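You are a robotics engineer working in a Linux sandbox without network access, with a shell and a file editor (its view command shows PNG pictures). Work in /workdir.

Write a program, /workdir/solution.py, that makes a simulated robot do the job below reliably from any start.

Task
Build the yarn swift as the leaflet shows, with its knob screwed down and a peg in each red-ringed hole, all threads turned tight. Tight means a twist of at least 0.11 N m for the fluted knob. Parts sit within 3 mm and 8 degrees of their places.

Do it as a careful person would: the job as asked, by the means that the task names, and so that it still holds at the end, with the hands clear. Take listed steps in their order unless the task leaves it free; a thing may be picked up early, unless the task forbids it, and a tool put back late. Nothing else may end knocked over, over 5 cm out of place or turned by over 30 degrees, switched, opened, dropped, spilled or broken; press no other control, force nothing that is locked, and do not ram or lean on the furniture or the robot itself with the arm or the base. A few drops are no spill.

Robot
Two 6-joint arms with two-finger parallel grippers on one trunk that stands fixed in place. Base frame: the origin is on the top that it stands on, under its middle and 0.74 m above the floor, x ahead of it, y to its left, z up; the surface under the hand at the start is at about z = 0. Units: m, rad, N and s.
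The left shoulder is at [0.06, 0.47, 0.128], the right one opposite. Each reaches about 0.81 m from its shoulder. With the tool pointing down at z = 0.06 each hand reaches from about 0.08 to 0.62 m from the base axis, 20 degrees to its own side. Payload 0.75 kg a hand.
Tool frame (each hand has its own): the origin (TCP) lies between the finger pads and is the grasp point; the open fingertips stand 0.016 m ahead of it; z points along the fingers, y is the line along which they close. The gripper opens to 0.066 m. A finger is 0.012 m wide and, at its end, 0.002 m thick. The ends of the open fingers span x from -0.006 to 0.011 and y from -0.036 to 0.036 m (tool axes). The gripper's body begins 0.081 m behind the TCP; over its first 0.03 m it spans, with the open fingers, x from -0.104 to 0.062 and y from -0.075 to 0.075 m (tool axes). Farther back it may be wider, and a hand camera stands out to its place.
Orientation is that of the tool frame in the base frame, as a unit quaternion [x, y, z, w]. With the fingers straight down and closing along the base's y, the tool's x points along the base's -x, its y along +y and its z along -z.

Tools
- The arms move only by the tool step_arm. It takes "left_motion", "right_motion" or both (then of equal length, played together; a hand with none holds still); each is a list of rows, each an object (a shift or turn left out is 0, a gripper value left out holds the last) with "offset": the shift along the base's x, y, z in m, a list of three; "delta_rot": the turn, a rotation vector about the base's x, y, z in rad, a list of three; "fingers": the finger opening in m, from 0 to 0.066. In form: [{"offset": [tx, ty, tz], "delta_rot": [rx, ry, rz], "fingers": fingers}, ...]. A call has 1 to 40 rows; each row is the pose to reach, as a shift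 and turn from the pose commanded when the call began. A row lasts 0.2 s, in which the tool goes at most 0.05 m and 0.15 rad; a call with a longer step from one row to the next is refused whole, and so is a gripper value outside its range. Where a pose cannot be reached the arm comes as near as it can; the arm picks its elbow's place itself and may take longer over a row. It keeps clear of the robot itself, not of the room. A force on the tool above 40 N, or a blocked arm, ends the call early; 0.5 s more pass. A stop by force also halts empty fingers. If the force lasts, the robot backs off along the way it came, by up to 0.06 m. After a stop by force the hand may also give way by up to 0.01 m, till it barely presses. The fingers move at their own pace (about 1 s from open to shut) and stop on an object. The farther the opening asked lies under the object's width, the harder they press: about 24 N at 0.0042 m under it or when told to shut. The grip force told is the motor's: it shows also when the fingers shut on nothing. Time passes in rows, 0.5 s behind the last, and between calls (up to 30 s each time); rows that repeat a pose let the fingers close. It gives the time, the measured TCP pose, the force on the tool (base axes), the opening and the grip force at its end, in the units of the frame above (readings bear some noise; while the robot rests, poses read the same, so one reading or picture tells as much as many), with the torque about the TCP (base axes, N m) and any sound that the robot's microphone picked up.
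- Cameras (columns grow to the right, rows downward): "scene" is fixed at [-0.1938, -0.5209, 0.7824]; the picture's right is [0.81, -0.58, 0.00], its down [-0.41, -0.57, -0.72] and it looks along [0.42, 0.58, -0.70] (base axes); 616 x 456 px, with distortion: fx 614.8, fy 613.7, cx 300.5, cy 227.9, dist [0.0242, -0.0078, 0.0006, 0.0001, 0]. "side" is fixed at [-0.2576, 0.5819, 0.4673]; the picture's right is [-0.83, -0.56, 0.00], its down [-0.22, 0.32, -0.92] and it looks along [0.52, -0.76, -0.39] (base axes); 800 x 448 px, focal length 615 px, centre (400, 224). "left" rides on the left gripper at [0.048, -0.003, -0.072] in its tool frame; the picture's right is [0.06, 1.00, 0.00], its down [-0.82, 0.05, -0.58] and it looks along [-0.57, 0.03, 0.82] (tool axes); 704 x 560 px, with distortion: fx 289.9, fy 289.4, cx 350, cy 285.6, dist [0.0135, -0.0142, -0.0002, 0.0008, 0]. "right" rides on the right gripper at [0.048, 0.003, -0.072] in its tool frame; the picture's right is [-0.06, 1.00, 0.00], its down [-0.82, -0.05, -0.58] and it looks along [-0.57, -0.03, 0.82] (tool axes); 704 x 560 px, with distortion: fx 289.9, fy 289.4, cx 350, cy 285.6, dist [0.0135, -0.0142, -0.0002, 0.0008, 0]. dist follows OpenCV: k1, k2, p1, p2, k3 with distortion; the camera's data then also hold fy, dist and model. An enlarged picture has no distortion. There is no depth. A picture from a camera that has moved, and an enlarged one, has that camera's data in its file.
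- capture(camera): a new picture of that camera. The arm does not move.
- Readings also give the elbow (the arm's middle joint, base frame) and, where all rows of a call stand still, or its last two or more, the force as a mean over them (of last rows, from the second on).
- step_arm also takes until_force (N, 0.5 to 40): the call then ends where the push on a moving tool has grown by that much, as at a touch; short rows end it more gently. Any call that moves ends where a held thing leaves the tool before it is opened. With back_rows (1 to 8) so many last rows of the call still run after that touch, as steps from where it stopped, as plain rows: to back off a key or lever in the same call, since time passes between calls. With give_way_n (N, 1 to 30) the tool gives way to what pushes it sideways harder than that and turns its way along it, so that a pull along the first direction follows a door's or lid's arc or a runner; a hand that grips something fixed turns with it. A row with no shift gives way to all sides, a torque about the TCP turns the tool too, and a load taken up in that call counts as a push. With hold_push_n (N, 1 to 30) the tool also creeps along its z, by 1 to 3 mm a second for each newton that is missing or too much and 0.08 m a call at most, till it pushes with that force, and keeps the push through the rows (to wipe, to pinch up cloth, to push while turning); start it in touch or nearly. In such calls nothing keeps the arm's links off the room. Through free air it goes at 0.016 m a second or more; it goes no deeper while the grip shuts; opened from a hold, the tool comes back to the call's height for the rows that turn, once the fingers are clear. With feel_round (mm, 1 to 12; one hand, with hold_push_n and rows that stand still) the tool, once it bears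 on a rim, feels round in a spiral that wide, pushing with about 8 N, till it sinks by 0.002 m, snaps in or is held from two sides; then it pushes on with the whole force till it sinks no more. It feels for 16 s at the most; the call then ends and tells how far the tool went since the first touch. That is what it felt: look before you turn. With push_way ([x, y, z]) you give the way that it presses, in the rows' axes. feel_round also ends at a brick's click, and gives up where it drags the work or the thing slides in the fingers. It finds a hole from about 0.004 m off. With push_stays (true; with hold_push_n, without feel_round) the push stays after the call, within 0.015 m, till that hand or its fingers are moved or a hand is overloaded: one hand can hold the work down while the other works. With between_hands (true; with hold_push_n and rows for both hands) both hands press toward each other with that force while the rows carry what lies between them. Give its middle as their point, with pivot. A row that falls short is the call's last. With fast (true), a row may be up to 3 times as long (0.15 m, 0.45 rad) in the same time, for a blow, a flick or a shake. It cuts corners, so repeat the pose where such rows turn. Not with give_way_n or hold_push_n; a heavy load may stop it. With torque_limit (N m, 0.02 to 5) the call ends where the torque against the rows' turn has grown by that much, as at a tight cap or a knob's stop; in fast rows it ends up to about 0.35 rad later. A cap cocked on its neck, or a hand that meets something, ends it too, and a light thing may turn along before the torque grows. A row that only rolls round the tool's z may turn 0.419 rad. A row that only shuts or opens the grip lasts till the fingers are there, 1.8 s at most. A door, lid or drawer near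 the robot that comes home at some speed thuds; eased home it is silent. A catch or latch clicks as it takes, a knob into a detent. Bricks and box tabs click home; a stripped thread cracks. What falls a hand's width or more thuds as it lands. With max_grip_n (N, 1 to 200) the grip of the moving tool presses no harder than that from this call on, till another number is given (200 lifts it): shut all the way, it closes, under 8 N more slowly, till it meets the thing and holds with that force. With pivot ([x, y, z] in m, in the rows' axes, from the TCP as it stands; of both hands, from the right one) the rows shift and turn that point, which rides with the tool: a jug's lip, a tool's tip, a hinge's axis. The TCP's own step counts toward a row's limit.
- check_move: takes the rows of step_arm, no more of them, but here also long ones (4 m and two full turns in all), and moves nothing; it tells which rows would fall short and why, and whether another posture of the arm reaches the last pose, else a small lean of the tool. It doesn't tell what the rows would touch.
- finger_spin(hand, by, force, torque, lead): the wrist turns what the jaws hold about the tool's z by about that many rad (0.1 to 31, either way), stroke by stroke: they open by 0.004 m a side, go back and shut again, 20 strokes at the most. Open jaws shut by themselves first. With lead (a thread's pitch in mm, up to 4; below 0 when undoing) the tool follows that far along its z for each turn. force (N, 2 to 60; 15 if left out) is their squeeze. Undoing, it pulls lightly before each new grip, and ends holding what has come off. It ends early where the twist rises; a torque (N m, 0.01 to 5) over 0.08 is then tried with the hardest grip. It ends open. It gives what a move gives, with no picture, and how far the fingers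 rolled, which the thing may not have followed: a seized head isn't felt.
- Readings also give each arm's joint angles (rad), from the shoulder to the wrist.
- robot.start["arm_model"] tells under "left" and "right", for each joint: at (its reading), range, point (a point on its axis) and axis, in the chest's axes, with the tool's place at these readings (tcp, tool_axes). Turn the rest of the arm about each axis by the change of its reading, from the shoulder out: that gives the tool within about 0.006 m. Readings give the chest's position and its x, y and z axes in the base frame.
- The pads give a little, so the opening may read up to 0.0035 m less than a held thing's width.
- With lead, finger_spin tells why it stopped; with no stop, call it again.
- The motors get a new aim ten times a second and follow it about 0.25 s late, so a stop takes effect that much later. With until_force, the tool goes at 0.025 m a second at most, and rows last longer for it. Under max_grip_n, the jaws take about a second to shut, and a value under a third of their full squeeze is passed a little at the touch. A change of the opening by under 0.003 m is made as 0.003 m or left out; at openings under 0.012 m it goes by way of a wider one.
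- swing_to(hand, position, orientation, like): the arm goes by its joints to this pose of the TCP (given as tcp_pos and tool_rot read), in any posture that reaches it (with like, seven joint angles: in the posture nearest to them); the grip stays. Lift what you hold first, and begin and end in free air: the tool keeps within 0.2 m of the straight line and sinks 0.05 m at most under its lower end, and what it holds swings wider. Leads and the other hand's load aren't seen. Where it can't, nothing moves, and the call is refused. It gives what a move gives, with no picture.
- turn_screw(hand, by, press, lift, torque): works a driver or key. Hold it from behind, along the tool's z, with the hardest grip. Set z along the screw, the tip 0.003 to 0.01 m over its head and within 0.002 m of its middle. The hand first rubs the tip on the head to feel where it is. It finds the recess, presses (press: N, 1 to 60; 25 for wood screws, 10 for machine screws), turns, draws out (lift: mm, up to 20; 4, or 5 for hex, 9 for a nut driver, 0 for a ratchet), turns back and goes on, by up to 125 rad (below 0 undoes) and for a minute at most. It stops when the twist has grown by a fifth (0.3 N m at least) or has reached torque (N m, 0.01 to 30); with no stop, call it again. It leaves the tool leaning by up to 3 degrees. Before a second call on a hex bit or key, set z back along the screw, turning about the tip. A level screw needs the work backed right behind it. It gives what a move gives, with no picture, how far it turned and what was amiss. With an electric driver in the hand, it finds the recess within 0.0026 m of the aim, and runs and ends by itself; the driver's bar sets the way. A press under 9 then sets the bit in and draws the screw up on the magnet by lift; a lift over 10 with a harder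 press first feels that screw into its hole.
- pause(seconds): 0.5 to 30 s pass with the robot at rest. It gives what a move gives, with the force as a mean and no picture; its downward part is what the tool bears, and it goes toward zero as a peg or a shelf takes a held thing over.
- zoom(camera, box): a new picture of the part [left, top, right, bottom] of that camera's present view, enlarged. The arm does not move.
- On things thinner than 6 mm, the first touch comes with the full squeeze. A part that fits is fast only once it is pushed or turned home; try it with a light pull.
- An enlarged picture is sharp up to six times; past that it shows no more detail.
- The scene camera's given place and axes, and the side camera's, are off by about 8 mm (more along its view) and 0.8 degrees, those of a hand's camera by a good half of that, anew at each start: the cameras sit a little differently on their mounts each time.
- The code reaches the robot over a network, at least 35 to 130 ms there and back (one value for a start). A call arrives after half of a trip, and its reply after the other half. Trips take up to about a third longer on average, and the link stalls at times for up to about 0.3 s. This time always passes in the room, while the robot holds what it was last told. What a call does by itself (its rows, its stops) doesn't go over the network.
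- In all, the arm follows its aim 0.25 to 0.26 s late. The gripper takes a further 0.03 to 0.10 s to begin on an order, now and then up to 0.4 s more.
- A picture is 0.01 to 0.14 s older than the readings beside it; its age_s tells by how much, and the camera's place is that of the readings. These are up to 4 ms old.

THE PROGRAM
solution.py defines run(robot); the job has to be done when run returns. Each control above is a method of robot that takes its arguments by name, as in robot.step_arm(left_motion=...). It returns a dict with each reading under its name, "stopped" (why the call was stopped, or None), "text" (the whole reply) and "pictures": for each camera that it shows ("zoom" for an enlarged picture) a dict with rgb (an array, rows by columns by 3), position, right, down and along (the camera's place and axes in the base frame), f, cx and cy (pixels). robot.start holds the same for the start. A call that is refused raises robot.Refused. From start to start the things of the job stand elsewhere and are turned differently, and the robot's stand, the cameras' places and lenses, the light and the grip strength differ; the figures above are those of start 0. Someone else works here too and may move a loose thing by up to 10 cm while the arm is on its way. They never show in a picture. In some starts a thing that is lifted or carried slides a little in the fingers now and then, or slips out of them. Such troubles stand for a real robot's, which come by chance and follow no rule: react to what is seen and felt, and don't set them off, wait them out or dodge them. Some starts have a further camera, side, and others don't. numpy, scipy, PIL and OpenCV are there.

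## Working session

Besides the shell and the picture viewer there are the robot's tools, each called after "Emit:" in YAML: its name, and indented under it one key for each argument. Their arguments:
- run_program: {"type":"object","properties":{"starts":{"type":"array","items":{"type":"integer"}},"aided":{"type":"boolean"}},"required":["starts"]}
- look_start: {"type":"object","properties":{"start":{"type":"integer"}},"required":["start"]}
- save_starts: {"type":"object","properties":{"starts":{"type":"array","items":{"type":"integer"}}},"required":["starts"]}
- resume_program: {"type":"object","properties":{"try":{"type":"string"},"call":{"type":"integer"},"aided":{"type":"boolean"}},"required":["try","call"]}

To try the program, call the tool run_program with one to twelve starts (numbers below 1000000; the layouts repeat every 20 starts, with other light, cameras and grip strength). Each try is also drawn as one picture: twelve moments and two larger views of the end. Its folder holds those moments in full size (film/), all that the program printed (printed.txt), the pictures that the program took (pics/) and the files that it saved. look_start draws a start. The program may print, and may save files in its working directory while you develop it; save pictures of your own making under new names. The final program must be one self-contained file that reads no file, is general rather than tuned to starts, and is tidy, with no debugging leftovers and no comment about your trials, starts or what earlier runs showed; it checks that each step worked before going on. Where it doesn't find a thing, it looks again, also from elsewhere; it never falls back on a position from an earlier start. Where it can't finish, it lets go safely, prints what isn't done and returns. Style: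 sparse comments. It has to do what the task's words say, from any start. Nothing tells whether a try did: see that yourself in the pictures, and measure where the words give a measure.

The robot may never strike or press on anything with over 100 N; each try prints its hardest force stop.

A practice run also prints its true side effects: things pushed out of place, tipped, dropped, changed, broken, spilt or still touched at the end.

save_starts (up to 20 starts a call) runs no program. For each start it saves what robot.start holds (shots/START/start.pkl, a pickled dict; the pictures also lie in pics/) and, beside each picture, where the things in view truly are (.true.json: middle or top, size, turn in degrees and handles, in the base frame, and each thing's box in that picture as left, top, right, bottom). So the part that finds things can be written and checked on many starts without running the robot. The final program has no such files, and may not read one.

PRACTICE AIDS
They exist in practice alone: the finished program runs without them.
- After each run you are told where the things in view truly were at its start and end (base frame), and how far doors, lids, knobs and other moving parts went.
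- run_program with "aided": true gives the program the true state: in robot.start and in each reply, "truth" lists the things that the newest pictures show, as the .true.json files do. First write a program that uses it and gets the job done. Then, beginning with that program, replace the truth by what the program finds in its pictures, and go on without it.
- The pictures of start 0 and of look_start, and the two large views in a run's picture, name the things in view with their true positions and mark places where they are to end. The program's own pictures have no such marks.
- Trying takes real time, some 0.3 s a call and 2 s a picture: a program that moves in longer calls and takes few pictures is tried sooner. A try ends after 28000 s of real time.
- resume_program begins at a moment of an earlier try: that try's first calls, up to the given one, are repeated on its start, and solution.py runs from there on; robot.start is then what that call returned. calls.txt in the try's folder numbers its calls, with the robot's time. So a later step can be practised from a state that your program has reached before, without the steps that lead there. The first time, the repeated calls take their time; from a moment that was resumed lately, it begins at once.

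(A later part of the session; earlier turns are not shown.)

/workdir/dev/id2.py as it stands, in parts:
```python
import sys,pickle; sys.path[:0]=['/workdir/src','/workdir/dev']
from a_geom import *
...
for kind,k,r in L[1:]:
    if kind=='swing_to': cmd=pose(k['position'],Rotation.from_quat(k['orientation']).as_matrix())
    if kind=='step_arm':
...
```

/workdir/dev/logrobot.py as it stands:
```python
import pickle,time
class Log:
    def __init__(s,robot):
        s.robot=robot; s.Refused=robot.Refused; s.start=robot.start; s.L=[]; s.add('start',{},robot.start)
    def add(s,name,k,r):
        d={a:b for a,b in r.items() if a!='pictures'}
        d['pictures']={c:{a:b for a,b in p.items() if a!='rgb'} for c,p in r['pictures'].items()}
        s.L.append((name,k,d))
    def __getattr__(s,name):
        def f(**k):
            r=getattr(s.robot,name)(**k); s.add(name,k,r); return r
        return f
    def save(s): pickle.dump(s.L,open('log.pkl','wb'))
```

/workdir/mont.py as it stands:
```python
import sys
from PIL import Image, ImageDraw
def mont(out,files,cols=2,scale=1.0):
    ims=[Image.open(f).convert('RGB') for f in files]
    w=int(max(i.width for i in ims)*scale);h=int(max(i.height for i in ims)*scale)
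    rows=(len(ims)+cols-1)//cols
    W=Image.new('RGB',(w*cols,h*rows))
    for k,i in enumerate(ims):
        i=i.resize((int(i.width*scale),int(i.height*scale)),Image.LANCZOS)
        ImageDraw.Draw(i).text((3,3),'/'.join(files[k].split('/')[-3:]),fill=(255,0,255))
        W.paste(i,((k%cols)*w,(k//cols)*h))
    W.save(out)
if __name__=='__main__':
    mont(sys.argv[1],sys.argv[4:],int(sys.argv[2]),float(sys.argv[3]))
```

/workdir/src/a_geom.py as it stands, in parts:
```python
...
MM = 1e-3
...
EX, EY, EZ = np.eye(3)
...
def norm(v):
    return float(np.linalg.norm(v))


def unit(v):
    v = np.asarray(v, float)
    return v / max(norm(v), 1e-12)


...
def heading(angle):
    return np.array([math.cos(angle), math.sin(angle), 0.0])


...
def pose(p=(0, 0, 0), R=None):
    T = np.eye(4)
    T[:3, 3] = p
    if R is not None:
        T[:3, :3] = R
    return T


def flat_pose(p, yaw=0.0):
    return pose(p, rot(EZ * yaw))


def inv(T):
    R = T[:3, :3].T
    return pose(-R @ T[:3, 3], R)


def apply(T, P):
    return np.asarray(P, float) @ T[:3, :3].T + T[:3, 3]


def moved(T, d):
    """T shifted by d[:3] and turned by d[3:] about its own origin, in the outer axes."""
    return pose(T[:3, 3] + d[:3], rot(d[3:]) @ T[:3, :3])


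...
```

View /tmp/p.png

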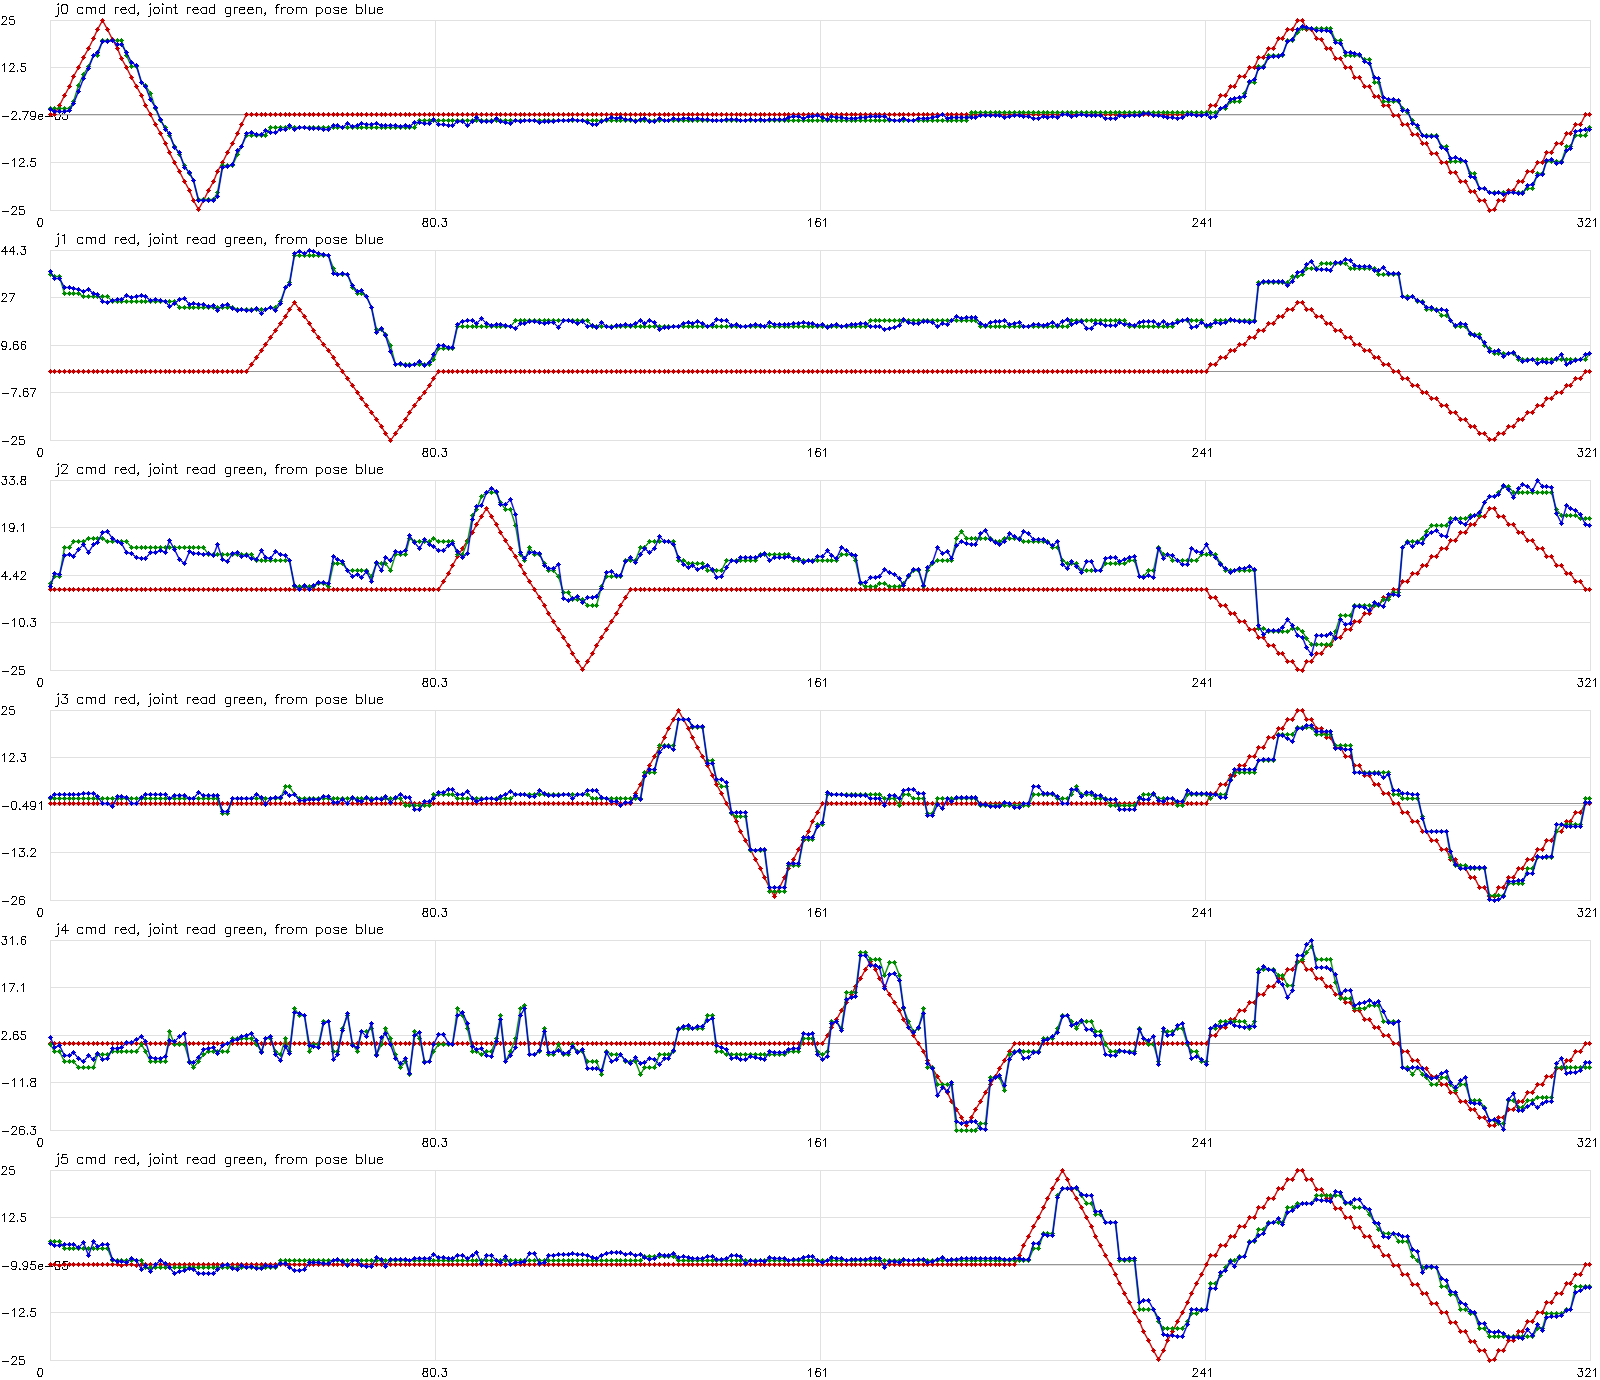

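```bash
cd /workdir; cat > src/b_shape.py <<'E'
from a_geom import *


# ---------------------------------------------------------------- shapes

class Shape:
    """Convex solids, which hide things, and the edges that show in a picture. Built in mm."""

    def __init__(self):
        self.solids, self.lines, self.circles, self.walls = [], [], [], []

    def box(self, low, high, edges=True):
        low, high = np.array(low) * MM, np.array(high) * MM
        self.solids.append(np.vstack([np.c_[np.eye(3), high], np.c_[-np.eye(3), -low]]))
        if edges:
            self.outline([(x, y, high[2] / MM) for x, y in self.corners(low / MM, high / MM)])
            self.outline([(x, y, low[2] / MM) for x, y in self.corners(low / MM, high / MM)])
            for x, y in self.corners(low / MM, high / MM):
                self.line((x, y, low[2] / MM), (x, y, high[2] / MM))
        return self

    @staticmethod
    def corners(low, high):
        return [(low[0], low[1]), (high[0], low[1]), (high[0], high[1]), (low[0], high[1])]

    def line(self, a, b, density=1.0):
        self.lines.append((np.array(a) * MM, np.array(b) * MM, density))
        return self

    def outline(self, points, density=1.0):
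        for a, b in zip(points, points[1:] + points[:1]):
            self.line(a, b, density)
        return self

    def circle(self, centre, radius, density=1.0):
        self.circles.append((np.array(centre) * MM, radius * MM, density))
        return self

    def lathe(self, profile, density=1.0):
        """A turned body about z; the profile lists (radius, height) upward."""
        angle = np.arange(14) * 2 * math.pi / 14
        for (r0, z0), (r1, z1) in zip(profile, profile[1:]):
            if z1 > z0:
                nr, nz = unit([z1 - z0, r0 - r1])
                self.walls.append((r0 * MM, z0 * MM, r1 * MM, z1 * MM, nr, nz, density))
                reach = (nr * r0 * math.cos(math.pi / 14) + nz * z0) * MM
                sides = np.c_[nr * np.cos(angle), nr * np.sin(angle), [nz] * 14, [reach] * 14]
                self.solids.append(np.vstack([sides, [0, 0, 1, z1 * MM], [0, 0, -1, -z0 * MM]]))
        return self

    def edges(self, eye, spacing):
        """Points on the edges as seen from the eye, their tangents and the numbers of their curves."""
        lines = list(self.lines)
        for r0, z0, r1, z1, nr, nz, density in self.walls:
            c = (nr * r0 + nz * (z0 - eye[2])) / (nr * math.hypot(eye[0], eye[1]) + 1e-9)
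            for side in (-1, 1):
                out = heading(math.atan2(eye[1], eye[0]) + side * math.acos(np.clip(c, -1, 1)))
                lines.append((r0 * out + z0 * EZ, r1 * out + z1 * EZ, density * (abs(c) < 0.95)))
        points, tangents, curves = [], [], []
        for k, (a, b, density) in enumerate(lines):
            n = int(norm(b - a) * density / spacing + 0.5)
            points.append(a + np.outer((np.arange(n) + 0.5) / max(n, 1), b - a))
            tangents.append(np.tile(unit(b - a), (n, 1)))
            curves.append(np.full(n, k))
        for k, (centre, radius, density) in enumerate(self.circles):
            n = max(8, int(2 * math.pi * radius * density / spacing))
            t = (np.arange(n) + 0.5) * 2 * math.pi / n
            points.append(centre + radius * np.c_[np.cos(t), np.sin(t), 0 * t])
            tangents.append(np.c_[-np.sin(t), np.cos(t), 0 * t])
            curves.append(np.full(n, len(lines) + k))
        return np.vstack(points), np.vstack(tangents), np.concatenate(curves)

    def hides(self, points, eye, margin=-0.15 * MM):
        hidden = np.zeros(len(points), bool)
        for planes in self.solids:
            room = planes[:, 3] + margin - points @ planes[:, :3].T
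            rate = (eye - points) @ planes[:, :3].T
            t = room / np.where(np.abs(rate) < 1e-12, 1e-12, rate)
            enter = np.where(rate <= -1e-12, t, 0).max(1)
            leave = np.where(rate > -1e-12, t, 1).min(1)
            hidden |= np.maximum(enter, 0) < np.minimum(leave, 1)
        return hidden

    def distance(self, points):
        """A lower bound on each point's distance from the solids."""
        return np.min([(points @ s[:, :3].T - s[:, 3]).max(1) for s in self.solids], axis=0)


class Picture:
    def __init__(self, data):
        self.rgb = np.ascontiguousarray(data['rgb'][:, :, :3])
        self.height, self.width = self.rgb.shape[:2]
        self.f = np.array([data['f'], data.get('fy', data['f'])])
        self.centre = np.array([data['cx'], data['cy']]) - PIXEL_ORIGIN
        self.dist = np.array(data['dist'], float) if data.get('dist') is not None else np.zeros(5)
        u, _, vt = np.linalg.svd(np.array([data['right'], data['down'], data['along']], float).T)
        self.given = pose(data['position'], u @ vt)
        self.pose = self.given
        self.cache = {}

    def pixels(self, P):
        """Where points given in the camera's frame show; far outside for those out of view."""
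        z = np.maximum(P[..., 2], 1e-4)
        x, y = P[..., 0] / z, P[..., 1] / z
        r2 = np.minimum(x * x + y * y, 3.0)
        k1, k2, p1, p2, k3 = self.dist
        k = 1 + r2 * (k1 + r2 * (k2 + r2 * k3))
        xc, yc = np.clip(x, -2, 2), np.clip(y, -2, 2)
        u = x * k + 2 * p1 * xc * yc + p2 * (r2 + 2 * xc * xc)
        v = y * k + p1 * (r2 + 2 * yc * yc) + 2 * p2 * xc * yc
        return np.stack([u, v], -1) * self.f + self.centre

    def project(self, P):
        return self.pixels(apply(inv(self.pose), P))

    def inside(self, uv, border=3):
        return ((uv[..., 0] > border) & (uv[..., 0] < self.width - 1 - border) &
                (uv[..., 1] > border) & (uv[..., 1] < self.height - 1 - border))

    def smooth(self, sigma):
        if sigma not in self.cache:
            self.cache[sigma] = cv2.GaussianBlur(self.rgb.astype(np.float32), (0, 0), sigma)
        return self.cache[sigma]

    def sample(self, uv, sigma=0.8):
        uv = uv.astype(np.float32)
        return cv2.remap(self.smooth(sigma), uv[..., 0], uv[..., 1], cv2.INTER_LINEAR,
                         borderMode=cv2.BORDER_REPLICATE)

    def find_edges(self, uv, normal, step):
        """Along each normal: the offset of the likeliest edge in pixels, and its strength."""
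        along = np.c_[-normal[:, 1], normal[:, 0]]
        s = np.arange(-9, 10) * step * 0.6
        grid = (uv[:, None, None] + s[None, :, None, None] * normal[:, None, None] +
                (np.array([-1.2, 0, 1.2]) * step)[None, None, :, None] * along[:, None, None])
        colour = self.sample(grid.reshape(len(uv), -1, 2), 0.7 * step).reshape(len(uv), -1, 3, 3).mean(2)
        level = colour.mean((1, 2))[:, None] + 30
        change = colour[:, 2:] - colour[:, :-2]
        grey = change.mean(2, keepdims=True)
        g = np.linalg.norm(grey + 2.0 * (change - grey), axis=2) / level
        a, b, c = g[:, :-2], g[:, 1:-1], g[:, 2:]
        offset = s[2:-2] + 0.3 * step * (a - c) / np.minimum(a - 2 * b + c, -1e-9) * ((b > a) & (b >= c))
        strength = np.where((b > a) & (b >= c), b / (b + 0.08), 0)
        best = np.argmax(strength * np.exp(-0.5 * (offset / (2.5 * step)) ** 2), axis=1)
        rows = np.arange(len(uv))
        return offset[rows, best], strength[rows, best]


PIXEL_ORIGIN = 0.5
E
cat > dev/util.py <<'E'
import sys,json,pickle,glob,os; sys.path[:0]=['/workdir/src','/workdir/dev']
from b_shape import *
from PIL import Image
np.set_printoptions(precision=4,suppress=True,linewidth=200)
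def load(fn):
    d=json.load(open(fn[:-4]+'.json')); d['rgb']=np.array(Image.open(fn).convert('RGB')); return Picture(d)
def visible(pic,items,k,px=6):
    sh,T=items[k]
    eye=apply(inv(T),pic.pose[:3,3])
    P,Tn,cv=sh.edges(eye,px*norm(eye)/pic.f[0])
    W=apply(T,P); uv=pic.project(W); ok=pic.inside(uv)
    for s2,T2 in items:
        I=inv(T2); ok[ok]&=~s2.hides(apply(I,W[ok]),apply(I,pic.pose[:3,3]))
    return P[ok],Tn[ok],cv[ok]
def draw(pic,items,scale=1,px=6):
    im=cv2.resize(pic.rgb,None,fx=scale,fy=scale,interpolation=cv2.INTER_CUBIC)
    for k in range(len(items)):
        P,_,_=visible(pic,items,k,px)
        for u in pic.project(apply(items[k][1],P)):
            cv2.circle(im,tuple(int(round(16*((x+0.5)*scale-0.5))) for x in u),12,(0,255,255),-1,cv2.LINE_AA,4)
    return im
def save(fn,ims,cols=2,scale=1):
    ims=[cv2.resize(i,None,fx=scale,fy=scale,interpolation=cv2.INTER_AREA) if scale!=1 else i for i in ims]
    h=max(i.shape[0] for i in ims);w=max(i.shape[1] for i in ims)
    W=np.zeros((h*((len(ims)+cols-1)//cols),w*cols,3),np.uint8)
    for k,i in enumerate(ims): W[k//cols*h:k//cols*h+i.shape[0],k%cols*w:k%cols*w+i.shape[1]]=i
    Image.fromarray(W).save(fn)
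E
cat > dev/rect.py <<'E'
from util import *
# side elevation of a thing: sample the vertical plane through a point facing the camera
def elev(pic,c,w,h0,h1,s=8,dirn=None):
    d=pic.pose[:3,3]-c; d[2]=0; d=unit(d); r=np.cross(EZ,d) if dirn is None else dirn
    x=np.arange(-w*s,w*s)/s; z=np.arange(h1*s,h0*s,-1)/s
    P=c+MM*(x[None,:,None]*r+z[:,None,None]*EZ)
    im=pic.sample(pic.project(P),0.3).astype(np.uint8).copy()
    for k in range(h0,h1+1):
        y=int((h1-k)*s); cv2.line(im,(0,y),(12 if k%5==0 else 5,y),(255,255,0))
        if k%10==0: cv2.putText(im,str(k),(14,y+4),0,0.4,(255,255,0))
    for k in range(-w,w+1):
        xx=int((k+w)*s); cv2.line(im,(xx,0),(xx,12 if k%5==0 else 5),(255,255,0))
    return im
p=load('runs/002_start0/pics/007_zoom.png'); a=elev(p,np.array([0.25,0,0.009]),80,-30,85,6)
p=load('runs/002_start0/pics/008_zoom.png'); b=elev(p,np.array([0.205,0.23,0.011]),35,-15,115,7)
save('/tmp/m1.png',[np.hstack([np.vstack([a,np.zeros((b.shape[0]-a.shape[0],a.shape[1],3),np.uint8)]),b])],1)
E
python3 dev/rect.py
```

```text
(no output)
```

View /tmp/m1.png

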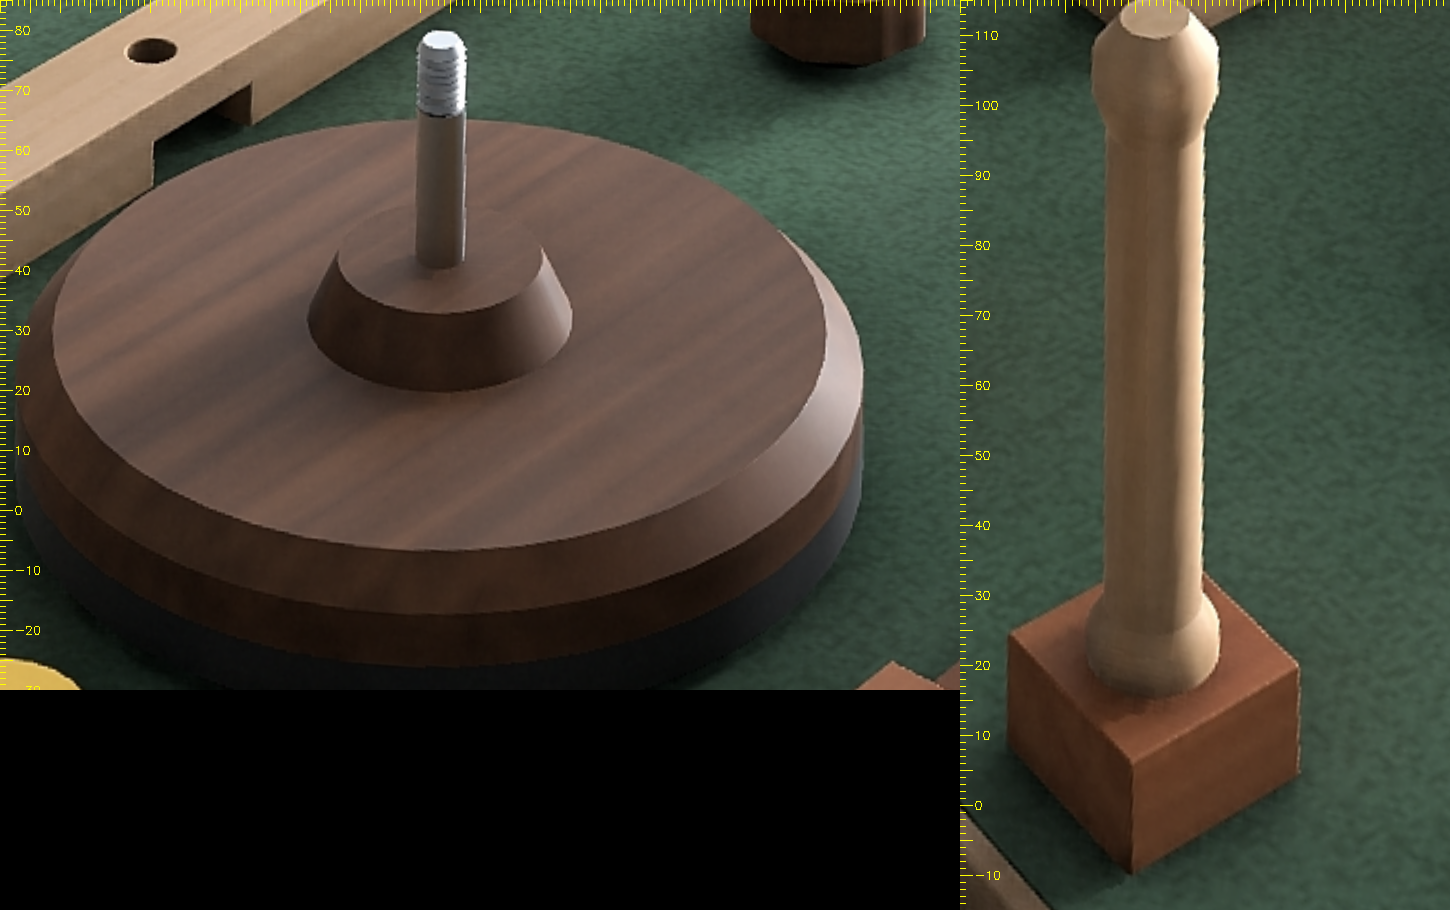

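```bash
cd /workdir; cat > dev/shapefit.py <<'E'
from util import *
P0=dict(b_rub=8,b_side=18,b_top=24,b_rt=64,h_r0=22,h_r1=17,h_top=34,s_r=4,s_tr=3,s_thr=59,s_ch=69,b_rr=70,
 w_r=15,w_h=4.5,a_h=4.5,a_c=4.5,a_1=95,a_2=125,a_3=155,a_ring=9,a_n=13.3,a_nd=8,a_ri=5.2,
 p_c=9.5,p_c1=17,p_s=7,p_s0=21,p_s1=88,p_hr=9,p_h0=93,p_h1=98,p_t=5,ho=15,
 k_r=17,k_h=17,k_r1=16,k_rt=14,k_h1=17.5, bd_i=3, bd_h=8)
def shapes(p):
    g=type('P',(),p)
    base=Shape().lathe([(g.b_rr,0),(70,g.b_rub),(70,g.b_side),(g.b_rt,g.b_top),(g.h_r0,g.b_top),(g.h_r1,g.h_top),(g.s_r,g.h_top),(g.s_r,g.s_ch),(g.s_tr,70)])
    for r,z in[(g.b_rr,0),(70,g.b_rub),(70,g.b_side),(g.b_rt,g.b_top),(g.h_r0,g.b_top),(g.h_r1,g.h_top),(g.s_r,g.h_top),(g.s_r,g.s_thr),(g.s_tr,70)]: base.circle((0,0,z),r)
    w=Shape().lathe([(g.w_r,0),(g.w_r,8)]).circle((0,0,8),g.w_r).circle((0,0,0),g.w_r).circle((0,0,8),g.w_h)
    def arm(up):
        s=Shape()
        s.box((-175,-13,0),(-g.a_n,13,16),False).box((g.a_n,-13,0),(175,13,16),False)
        s.box((-20,-13,0 if up else g.a_nd),(20,13,g.a_nd if up else 16),False)
        a,b=(0,16) if up else (16,0)
        side=[(-175,a),(175,a),(175,b),(g.a_n,b),(g.a_n,g.a_nd),(-g.a_n,g.a_nd),(-g.a_n,b),(-175,b)]
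        for y in(-13,13): s.outline([(x,y,z) for x,z in side])
        for x,z in side: s.line((x,-13,z),(x,13,z))
        s.circle((0,0,g.a_nd if up else 16),g.a_c)
        for e in(-1,1):
            s.circle((e*g.a_1,0,16),g.a_h).circle((e*g.a_3,0,16),g.a_h).circle((e*g.a_2,0,16),g.a_ring).circle((e*g.a_2,0,16),g.a_ri)
        return s
    peg=Shape().lathe([(g.p_c,14),(g.p_c,g.p_c1),(g.p_s,g.p_s0),(g.p_s,g.p_s1),(g.p_hr,g.p_h0),(g.p_hr,g.p_h1),(g.p_t,104)]).circle((0,0,104),g.p_t).circle((0,0,14),g.p_c)
    knob=Shape().lathe([(g.k_r,0),(g.k_r,g.k_h),(g.k_r1,g.k_h+1e-9),(g.k_r1,g.k_h1),(g.k_rt,21)]).circle((0,0,21),g.k_rt).circle((0,0,g.k_h1),g.k_r1)
    bd=Shape().box((-165,-260,0),(165,260,g.bd_h))
    bd.outline([(x,y,9) for x,y in Shape.corners((-165+g.bd_i,-260+g.bd_i),(165-g.bd_i,260-g.bd_i))])
    for x in(-55,35):
        for y in(-230,230): bd.box((x-g.ho,y-g.ho,9),(x+g.ho,y+g.ho,25))
    return base,w,arm(1),arm(0),peg,knob,bd
def items(p):
    base,w,br,pa,peg,knob,bd=shapes(p)
    it=[(base,flat_pose([0.25,0,0.009])),(w,flat_pose([0.247+p['wx']*MM,0.104+p['wy']*MM,0.009])),(br,flat_pose([0.135,0,0.009],-90*DEG)),
        (pa,flat_pose([0.36+p['px']*MM,-0.042+p['py']*MM,0.009],93*DEG+p['pa']*0.01)),(knob,flat_pose([0.285+p['kx']*MM,-0.157+p['ky']*MM,0.009])),(bd,flat_pose([0.26,0,0]))]
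    for x in(0.205,0.295):
        for y in(-0.23,0.23): it.append((peg,flat_pose([x,y,0.011])))
    return it
P0.update(wx=0,wy=0,px=0,py=0,pa=0,kx=0,ky=0)
if __name__=='__main__':
    groups=[[load(f'runs/002_start0/pics/{i:03d}_zoom.png') for i in range(7,12)],[load(f'runs/003_start0/pics/{i:03d}_zoom.png') for i in range(3,7)]+[load('runs/003_start0/pics/000_left.png')]]
    cam=[np.zeros(6) for g in groups]
    # hand-picked matches for a first pose
    def pnp(k,ms):
        def f(d): return np.concatenate([groups[k][i].pixels(apply(inv(moved(groups[k][i].given,d)),X))-u for i,X,u in ms]+[d/np.array([.01]*3+[.03]*3)])
        cam[k]=least_squares(f,np.zeros(6)).x; print(cam[k],f(cam[k]))
    pnp(0,[(0,[.25,0,.079],(372,131)),(1,[.205,.23,.115],(444,131)),(1,[.295,.23,.115],(283,57)),(2,[.205,-.23,.115],(549,67)),(2,[.295,-.23,.115],(362,26))])
    pnp(1,[(1,[.25,0,.079],(293/.8,219/.8)),(3,[.247,.104,.017],(278/.8,208/.8)),(2,[.285,-.157,.03],(248/.8,243/.8)),(0,[.3535,.083,.025],(277/.8,240/.8))])
    names=list(P0); x=np.array([P0[n] for n in names],float); x0=x.copy()
    for it_,step in enumerate([3,3,2,2,1.5,1.5,1,1,1,1]):
        its=[items(dict(zip(names,x+1e-5*e))) for e in np.vstack([np.zeros(len(x)),np.eye(len(x))])]
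        rows=[];res=[];wt=[]
        for gi,g in enumerate(groups):
            for pic in g:
                pic.pose=moved(pic.given,cam[gi])
                for k in range(len(its[0])):
                    def pts(I,fixed=pic.pose[:3,3]):
                        sh,T=I[k]; eye=apply(inv(T),fixed); P,Tn,cv=sh.edges(eye,sp); return apply(T,P),Tn@T[:3,:3].T
                    sp=5*norm(its[0][k][1][:3,3]-pic.pose[:3,3])/pic.f[0]
                    W,Tn=pts(its[0]); uv=pic.project(W); ok=pic.inside(uv)
                    if not ok.any(): continue
                    for s2,T2 in its[0]:
                        I=inv(T2); ok[ok]&=~s2.hides(apply(I,W[ok]),apply(I,pic.pose[:3,3]))
                    if ok.sum()<2: continue
                    W,Tn,uv=W[ok],Tn[ok],uv[ok]
                    t=pic.project(W+1e-5*Tn)-uv; n=np.c_[-t[:,1],t[:,0]]; n/=np.linalg.norm(n,axis=1)[:,None]+1e-12
                    off,st=pic.find_edges(uv,n,step)
                    J=np.zeros((len(uv),len(x)+6*len(groups)))
                    for j in range(len(x)):
                        W2=pts(its[j+1])[0]
                        if len(W2)==len(ok): J[:,j]=((pic.project(W2[ok])-uv)*n).sum(1)/1e-5
                    for j in range(6):
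                        J[:,len(x)+6*gi+j]=((pic.pixels(apply(inv(moved(pic.pose,np.eye(6)[j]*1e-6)),W))-uv)*n).sum(1)/1e-6
                    rows.append(J);res.append(off);wt.append(st)
        J,r,w0=np.vstack(rows),np.concatenate(res),np.concatenate(wt)
        pr=np.r_[np.ones(len(x))*(1 if it_>0 else 1e5),np.ones(6*len(groups))*100]; cur=np.r_[x-x0,np.concatenate(cam)]
        d=np.zeros(J.shape[1])
        for _ in range(5):
            w=w0**2/(1+((r-J@d)/(0.8*step))**2)**2
            H=J.T@(J*w[:,None])+np.diag(pr)
            d=np.linalg.solve(H,J.T@(w*r)-pr*cur)
        x+=d[:len(x)]
        for gi in range(len(groups)): cam[gi]=cam[gi]+d[len(x)+6*gi:][:6]
        print(step,np.sqrt((w*r*r).sum()/w.sum()),w.sum())
    print({n:(round(float(v),2),round(float(s),2)) for n,v,s in zip(names,x,np.sqrt(np.diag(np.linalg.inv(H))))}); print(cam)
    I=items(dict(zip(names,x)))
    save('/tmp/m1.png',[draw(p,I) for p in groups[0][:4]],2)
    save('/tmp/m2.png',[draw(p,I) for p in groups[1][:4]],2)
E
time python3 dev/shapefit.py
```

```text
[-0.0061 -0.0069 -0.0089  0.0004 -0.0011  0.0031] [-0.8034  0.8144  0.4514 -0.748   0.0461  0.405   0.4383  0.4283 -0.0322 -0.9685 -0.6076 -0.6947 -0.8943  0.0134 -0.0371  0.1039]
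[-0.0009 -0.001  -0.009   0.001  -0.0469 -0.0069] [ 0.2565 -0.5929  1.0768 -0.0145  0.2101  0.7629 -1.9377  0.0092 -0.0948 -0.0952 -0.8955  0.0344 -1.5621 -0.2313]
3 1.773459164301109 5823.539630436413
3 1.6030907755673331 6849.1321012290755
2 0.5543170457202415 6853.40377324273
2 0.5179512206712503 6874.818815474211
1.5 0.4302374089646199 6487.415170615699
1.5 0.41906257947239084 6506.61483702887
1 0.3267992471513661 5798.010735144152
1 0.3059828597150951 5839.465658634675
1 0.305013528733483 5845.159032030704
1 0.30466310858266404 5840.148537725734
{'b_rub': (10.21, 0.04), 'b_side': (18.18, 0.03), 'b_top': (24.2, 0.03), 'b_rt': (63.97, 0.02), 'h_r0': (21.96, 0.02), 'h_r1': (16.97, 0.01), 'h_top': (34.2, 0.05), 's_r': (4.07, 0.01), 's_tr': (2.99, 0.03), 's_thr': (59.83, 0.15), 's_ch': (69.0, 1.0), 'b_rr': (70.36, 0.07), 'w_r': (14.97, 0.01), 'w_h': (4.5, 0.03), 'a_h': (4.95, 0.03), 'a_c': (4.57, 0.09), 'a_1': (95.12, 0.07), 'a_2': (125.38, 0.05), 'a_3': (155.19, 0.06), 'a_ring': (10.27, 0.04), 'a_n': (13.56, 0.07), 'a_nd': (7.68, 0.08), 'a_ri': (5.35, 0.06), 'p_c': (9.41, 0.08), 'p_c1': (17.18, 0.46), 'p_s': (7.03, 0.03), 'p_s0': (21.37, 0.49), 'p_s1': (88.79, 0.51), 'p_hr': (9.01, 0.08), 'p_h0': (94.04, 0.48), 'p_h1': (99.16, 0.22), 'p_t': (4.97, 0.08), 'ho': (14.81, 0.03), 'k_r': (16.83, 0.06), 'k_h': (17.0, 1.0), 'k_r1': (16.35, 0.03), 'k_rt': (14.86, 0.02), 'k_h1': (18.02, 0.08), 'bd_i': (3.47, 0.03), 'bd_h': (6.73, 0.03), 'wx': (0.11, 0.03), 'wy': (0.07, 0.03), 'px': (0.19, 0.03), 'py': (-0.29, 0.04), 'pa': (0.45, 0.02), 'kx': (-0.3, 0.04), 'ky': (0.94, 0.05)}
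[array([-0.0007, -0.0074, -0.0081, -0.0006,  0.005 ,  0.0007]), array([-0.    , -0.0014, -0.0094,  0.0041, -0.042 , -0.0099])]
real	0m22.693s
user	0m23.221s
sys	0m0.313s
```

View /tmp/m1.png

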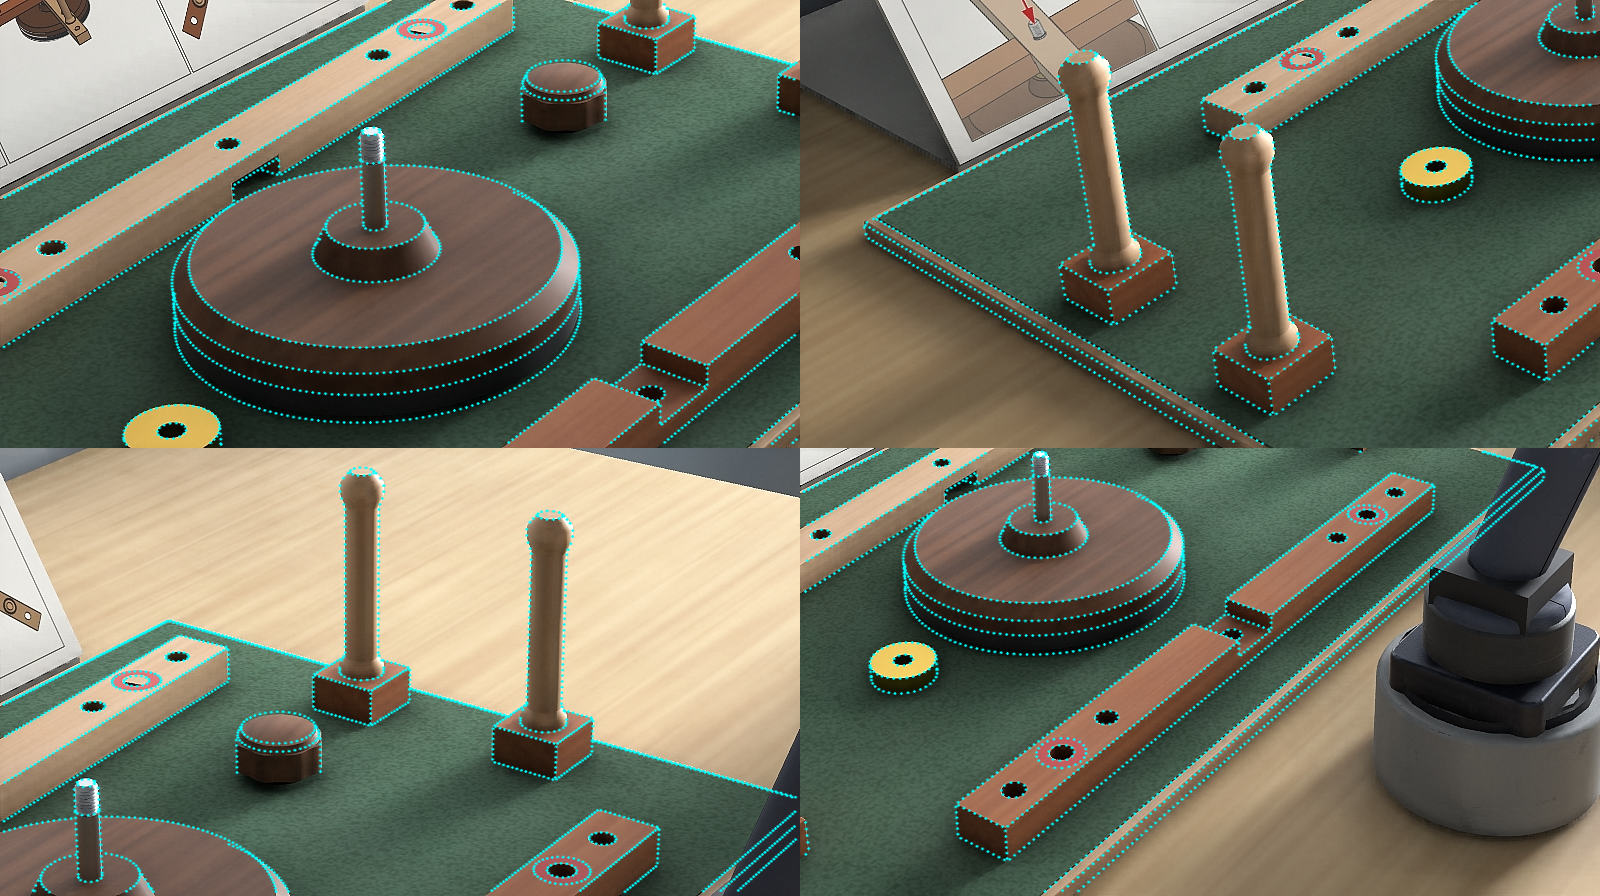

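View /tmp/m2.png

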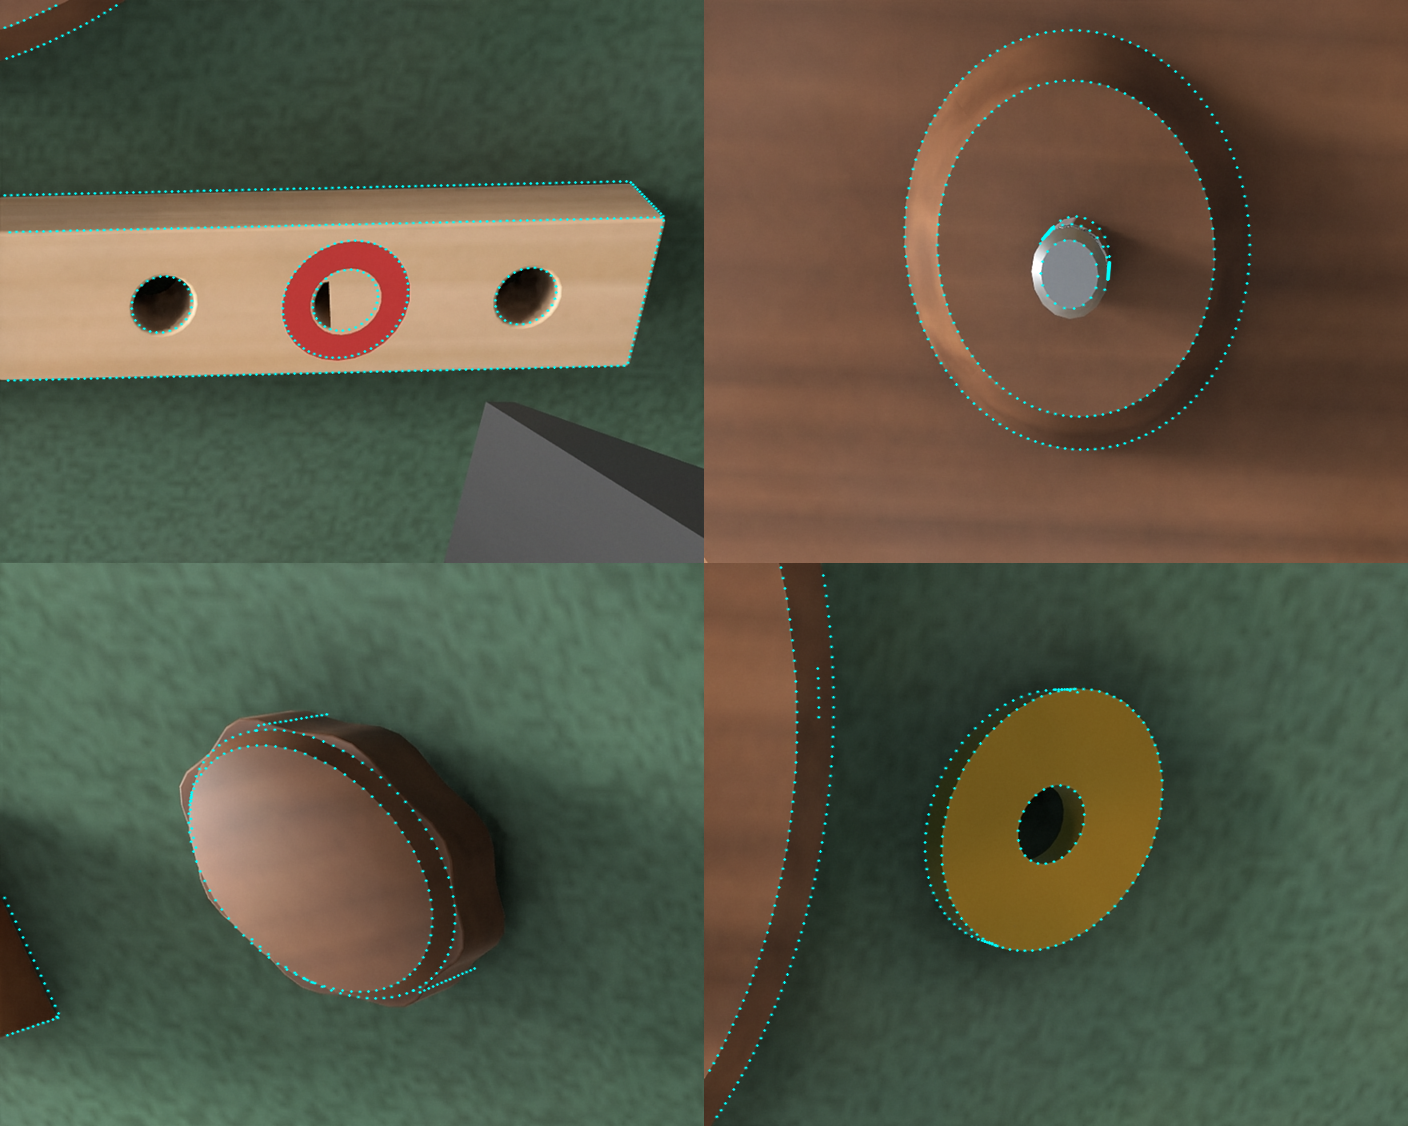

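```bash
cd /workdir; cat > solution.py <<'E'
import sys; sys.path[:0]=['/workdir/src','/workdir/dev']
from b_shape import *
from logrobot import Log
def run(robot):
    robot=Log(robot)
    h='left'
    DOWN=np.diag([-1.,1,-1])
    st={}
    def swing(h,p,R):
        st['r']=robot.swing_to(hand=h,position=list(p),orientation=list(Rotation.from_matrix(R).as_quat()),like=robot.start[h+'_joint angles'])
    def zoom(cam,pic,P,w):
        u=pic.project(np.array(P)); robot.zoom(camera=cam,box=[int(u[0]-w/2),int(u[1]-w/2*pic.height/pic.width),int(u[0]+w/2),int(u[1]+w/2*pic.height/pic.width)])
    side=Picture(robot.start['pictures']['side'])
    swing('left',[0.2,0.22,0.22],DOWN)
    for yaw in (-0.68,-0.68-1.57,0.9):
        swing('left',[0.2,0.22,0.22],rot(EZ*yaw)@DOWN)
        zoom('side',side,np.array(st['r']['left_tcp_pos'])+[0,0,0.03],260)
    swing('left',[0.3,0.42,0.15],DOWN)
    for w in (0.066,0.05,0.036,0.026,0.014,0.0):
        r=robot.step_arm(left_motion=[{'fingers':w}]); print(w,r['left_gripper_width'],r['left_grip_force'],r['time'])
        robot.capture(camera='left')
        robot.zoom(camera='left',box=[200,130,520,385])
    swing('left',[0.2,0.22,0.22],rot(EZ*-0.68)@DOWN)
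    zoom('side',side,np.array(st['r']['left_tcp_pos'])+[0,0,0.03],260)
    swing('right',[0.33,-0.11,0.1],DOWN)
    robot.capture(camera='right')
    robot.zoom(camera='right',box=[150,0,450,240])
    robot.save()
E
```

```text
(no output)
```

Emit:
run_program:
  starts: [0]
  aided: true

```text
start 0: the program ran to its end; ended at 21 s after 31 calls; force stops 0; side effects: none; picture: runs/006_start0/film.png
truly, at the start (base frame, m): swift base middle [0.25, 0.0, 0.044], turned -90.0 degrees; thick bearing washer middle [0.247, 0.104, 0.013], turned 97.0 degrees; brown swift arm middle [0.135, 0.0, 0.017], turned -90.0 degrees; pale swift arm middle [0.36, -0.042, 0.017], turned 93.0 degrees; skein peg middle [0.295, -0.23, 0.063], turned -90.0 degrees; skein peg middle [0.295, 0.23, 0.063], turned -90.0 degrees; skein peg middle [0.205, -0.23, 0.063], turned -90.0 degrees; skein peg middle [0.205, 0.23, 0.063], turned -90.0 degrees; fluted knob middle [0.285, -0.157, 0.02], turned 104.0 degrees; green felt board middle [0.26, 0.0, 0.013], turned -90.0 degrees; swift leaflet middle [0.53, 0.0, 0.133], turned -90.0 degrees
truly, at the end (base frame, m): swift base middle [0.25, 0.0, 0.044], turned -90.0 degrees; thick bearing washer middle [0.247, 0.104, 0.013], turned 97.0 degrees; brown swift arm middle [0.135, 0.0, 0.017], turned -90.0 degrees; pale swift arm middle [0.36, -0.042, 0.017], turned 93.0 degrees; skein peg middle [0.295, -0.23, 0.063], turned -90.0 degrees; skein peg middle [0.295, 0.23, 0.063], turned -90.0 degrees; skein peg middle [0.205, -0.23, 0.063], turned -90.0 degrees; skein peg middle [0.205, 0.23, 0.063], turned -90.0 degrees; fluted knob middle [0.285, -0.157, 0.02], turned 104.0 degrees; green felt board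 middle [0.26, 0.0, 0.013], turned -90.0 degrees; swift leaflet middle [0.53, 0.0, 0.133], turned -90.0 degrees
0.066 0.0659 0.0 11.6
0.05 0.05 0.1 12.8
0.036 0.0359 0.1 13.9
0.026 0.026 0.0 15.0
0.014 0.0141 0.0 16.2
0.0 0.0 18.7 17.3
```

```bash
cd /workdir/runs/006_start0; ls pics/*.png | tr '\n' ' '; python3 - <<'E'
import sys,glob; sys.path.insert(0,'/workdir')
from mont import mont
f=sorted(glob.glob('pics/*.png'))[4:]
mont('/tmp/m1.png',[f[0],f[1],f[2],f[15]],2,1)
mont('/tmp/m2.png',[f[3],f[4],f[9],f[10],f[13],f[14],f[16],f[17]],4,0.6)
E
```

```text
pics/000_left.png pics/000_right.png pics/000_scene.png pics/000_side.png pics/003_zoom.png pics/006_zoom.png pics/008_zoom.png pics/012_left.png pics/013_zoom.png pics/015_left.png pics/016_zoom.png pics/018_left.png pics/019_zoom.png pics/021_left.png pics/022_zoom.png pics/025_left.png pics/026_zoom.png pics/028_left.png pics/029_zoom.png pics/031_zoom.png pics/033_right.png pics/034_zoom.png 
```

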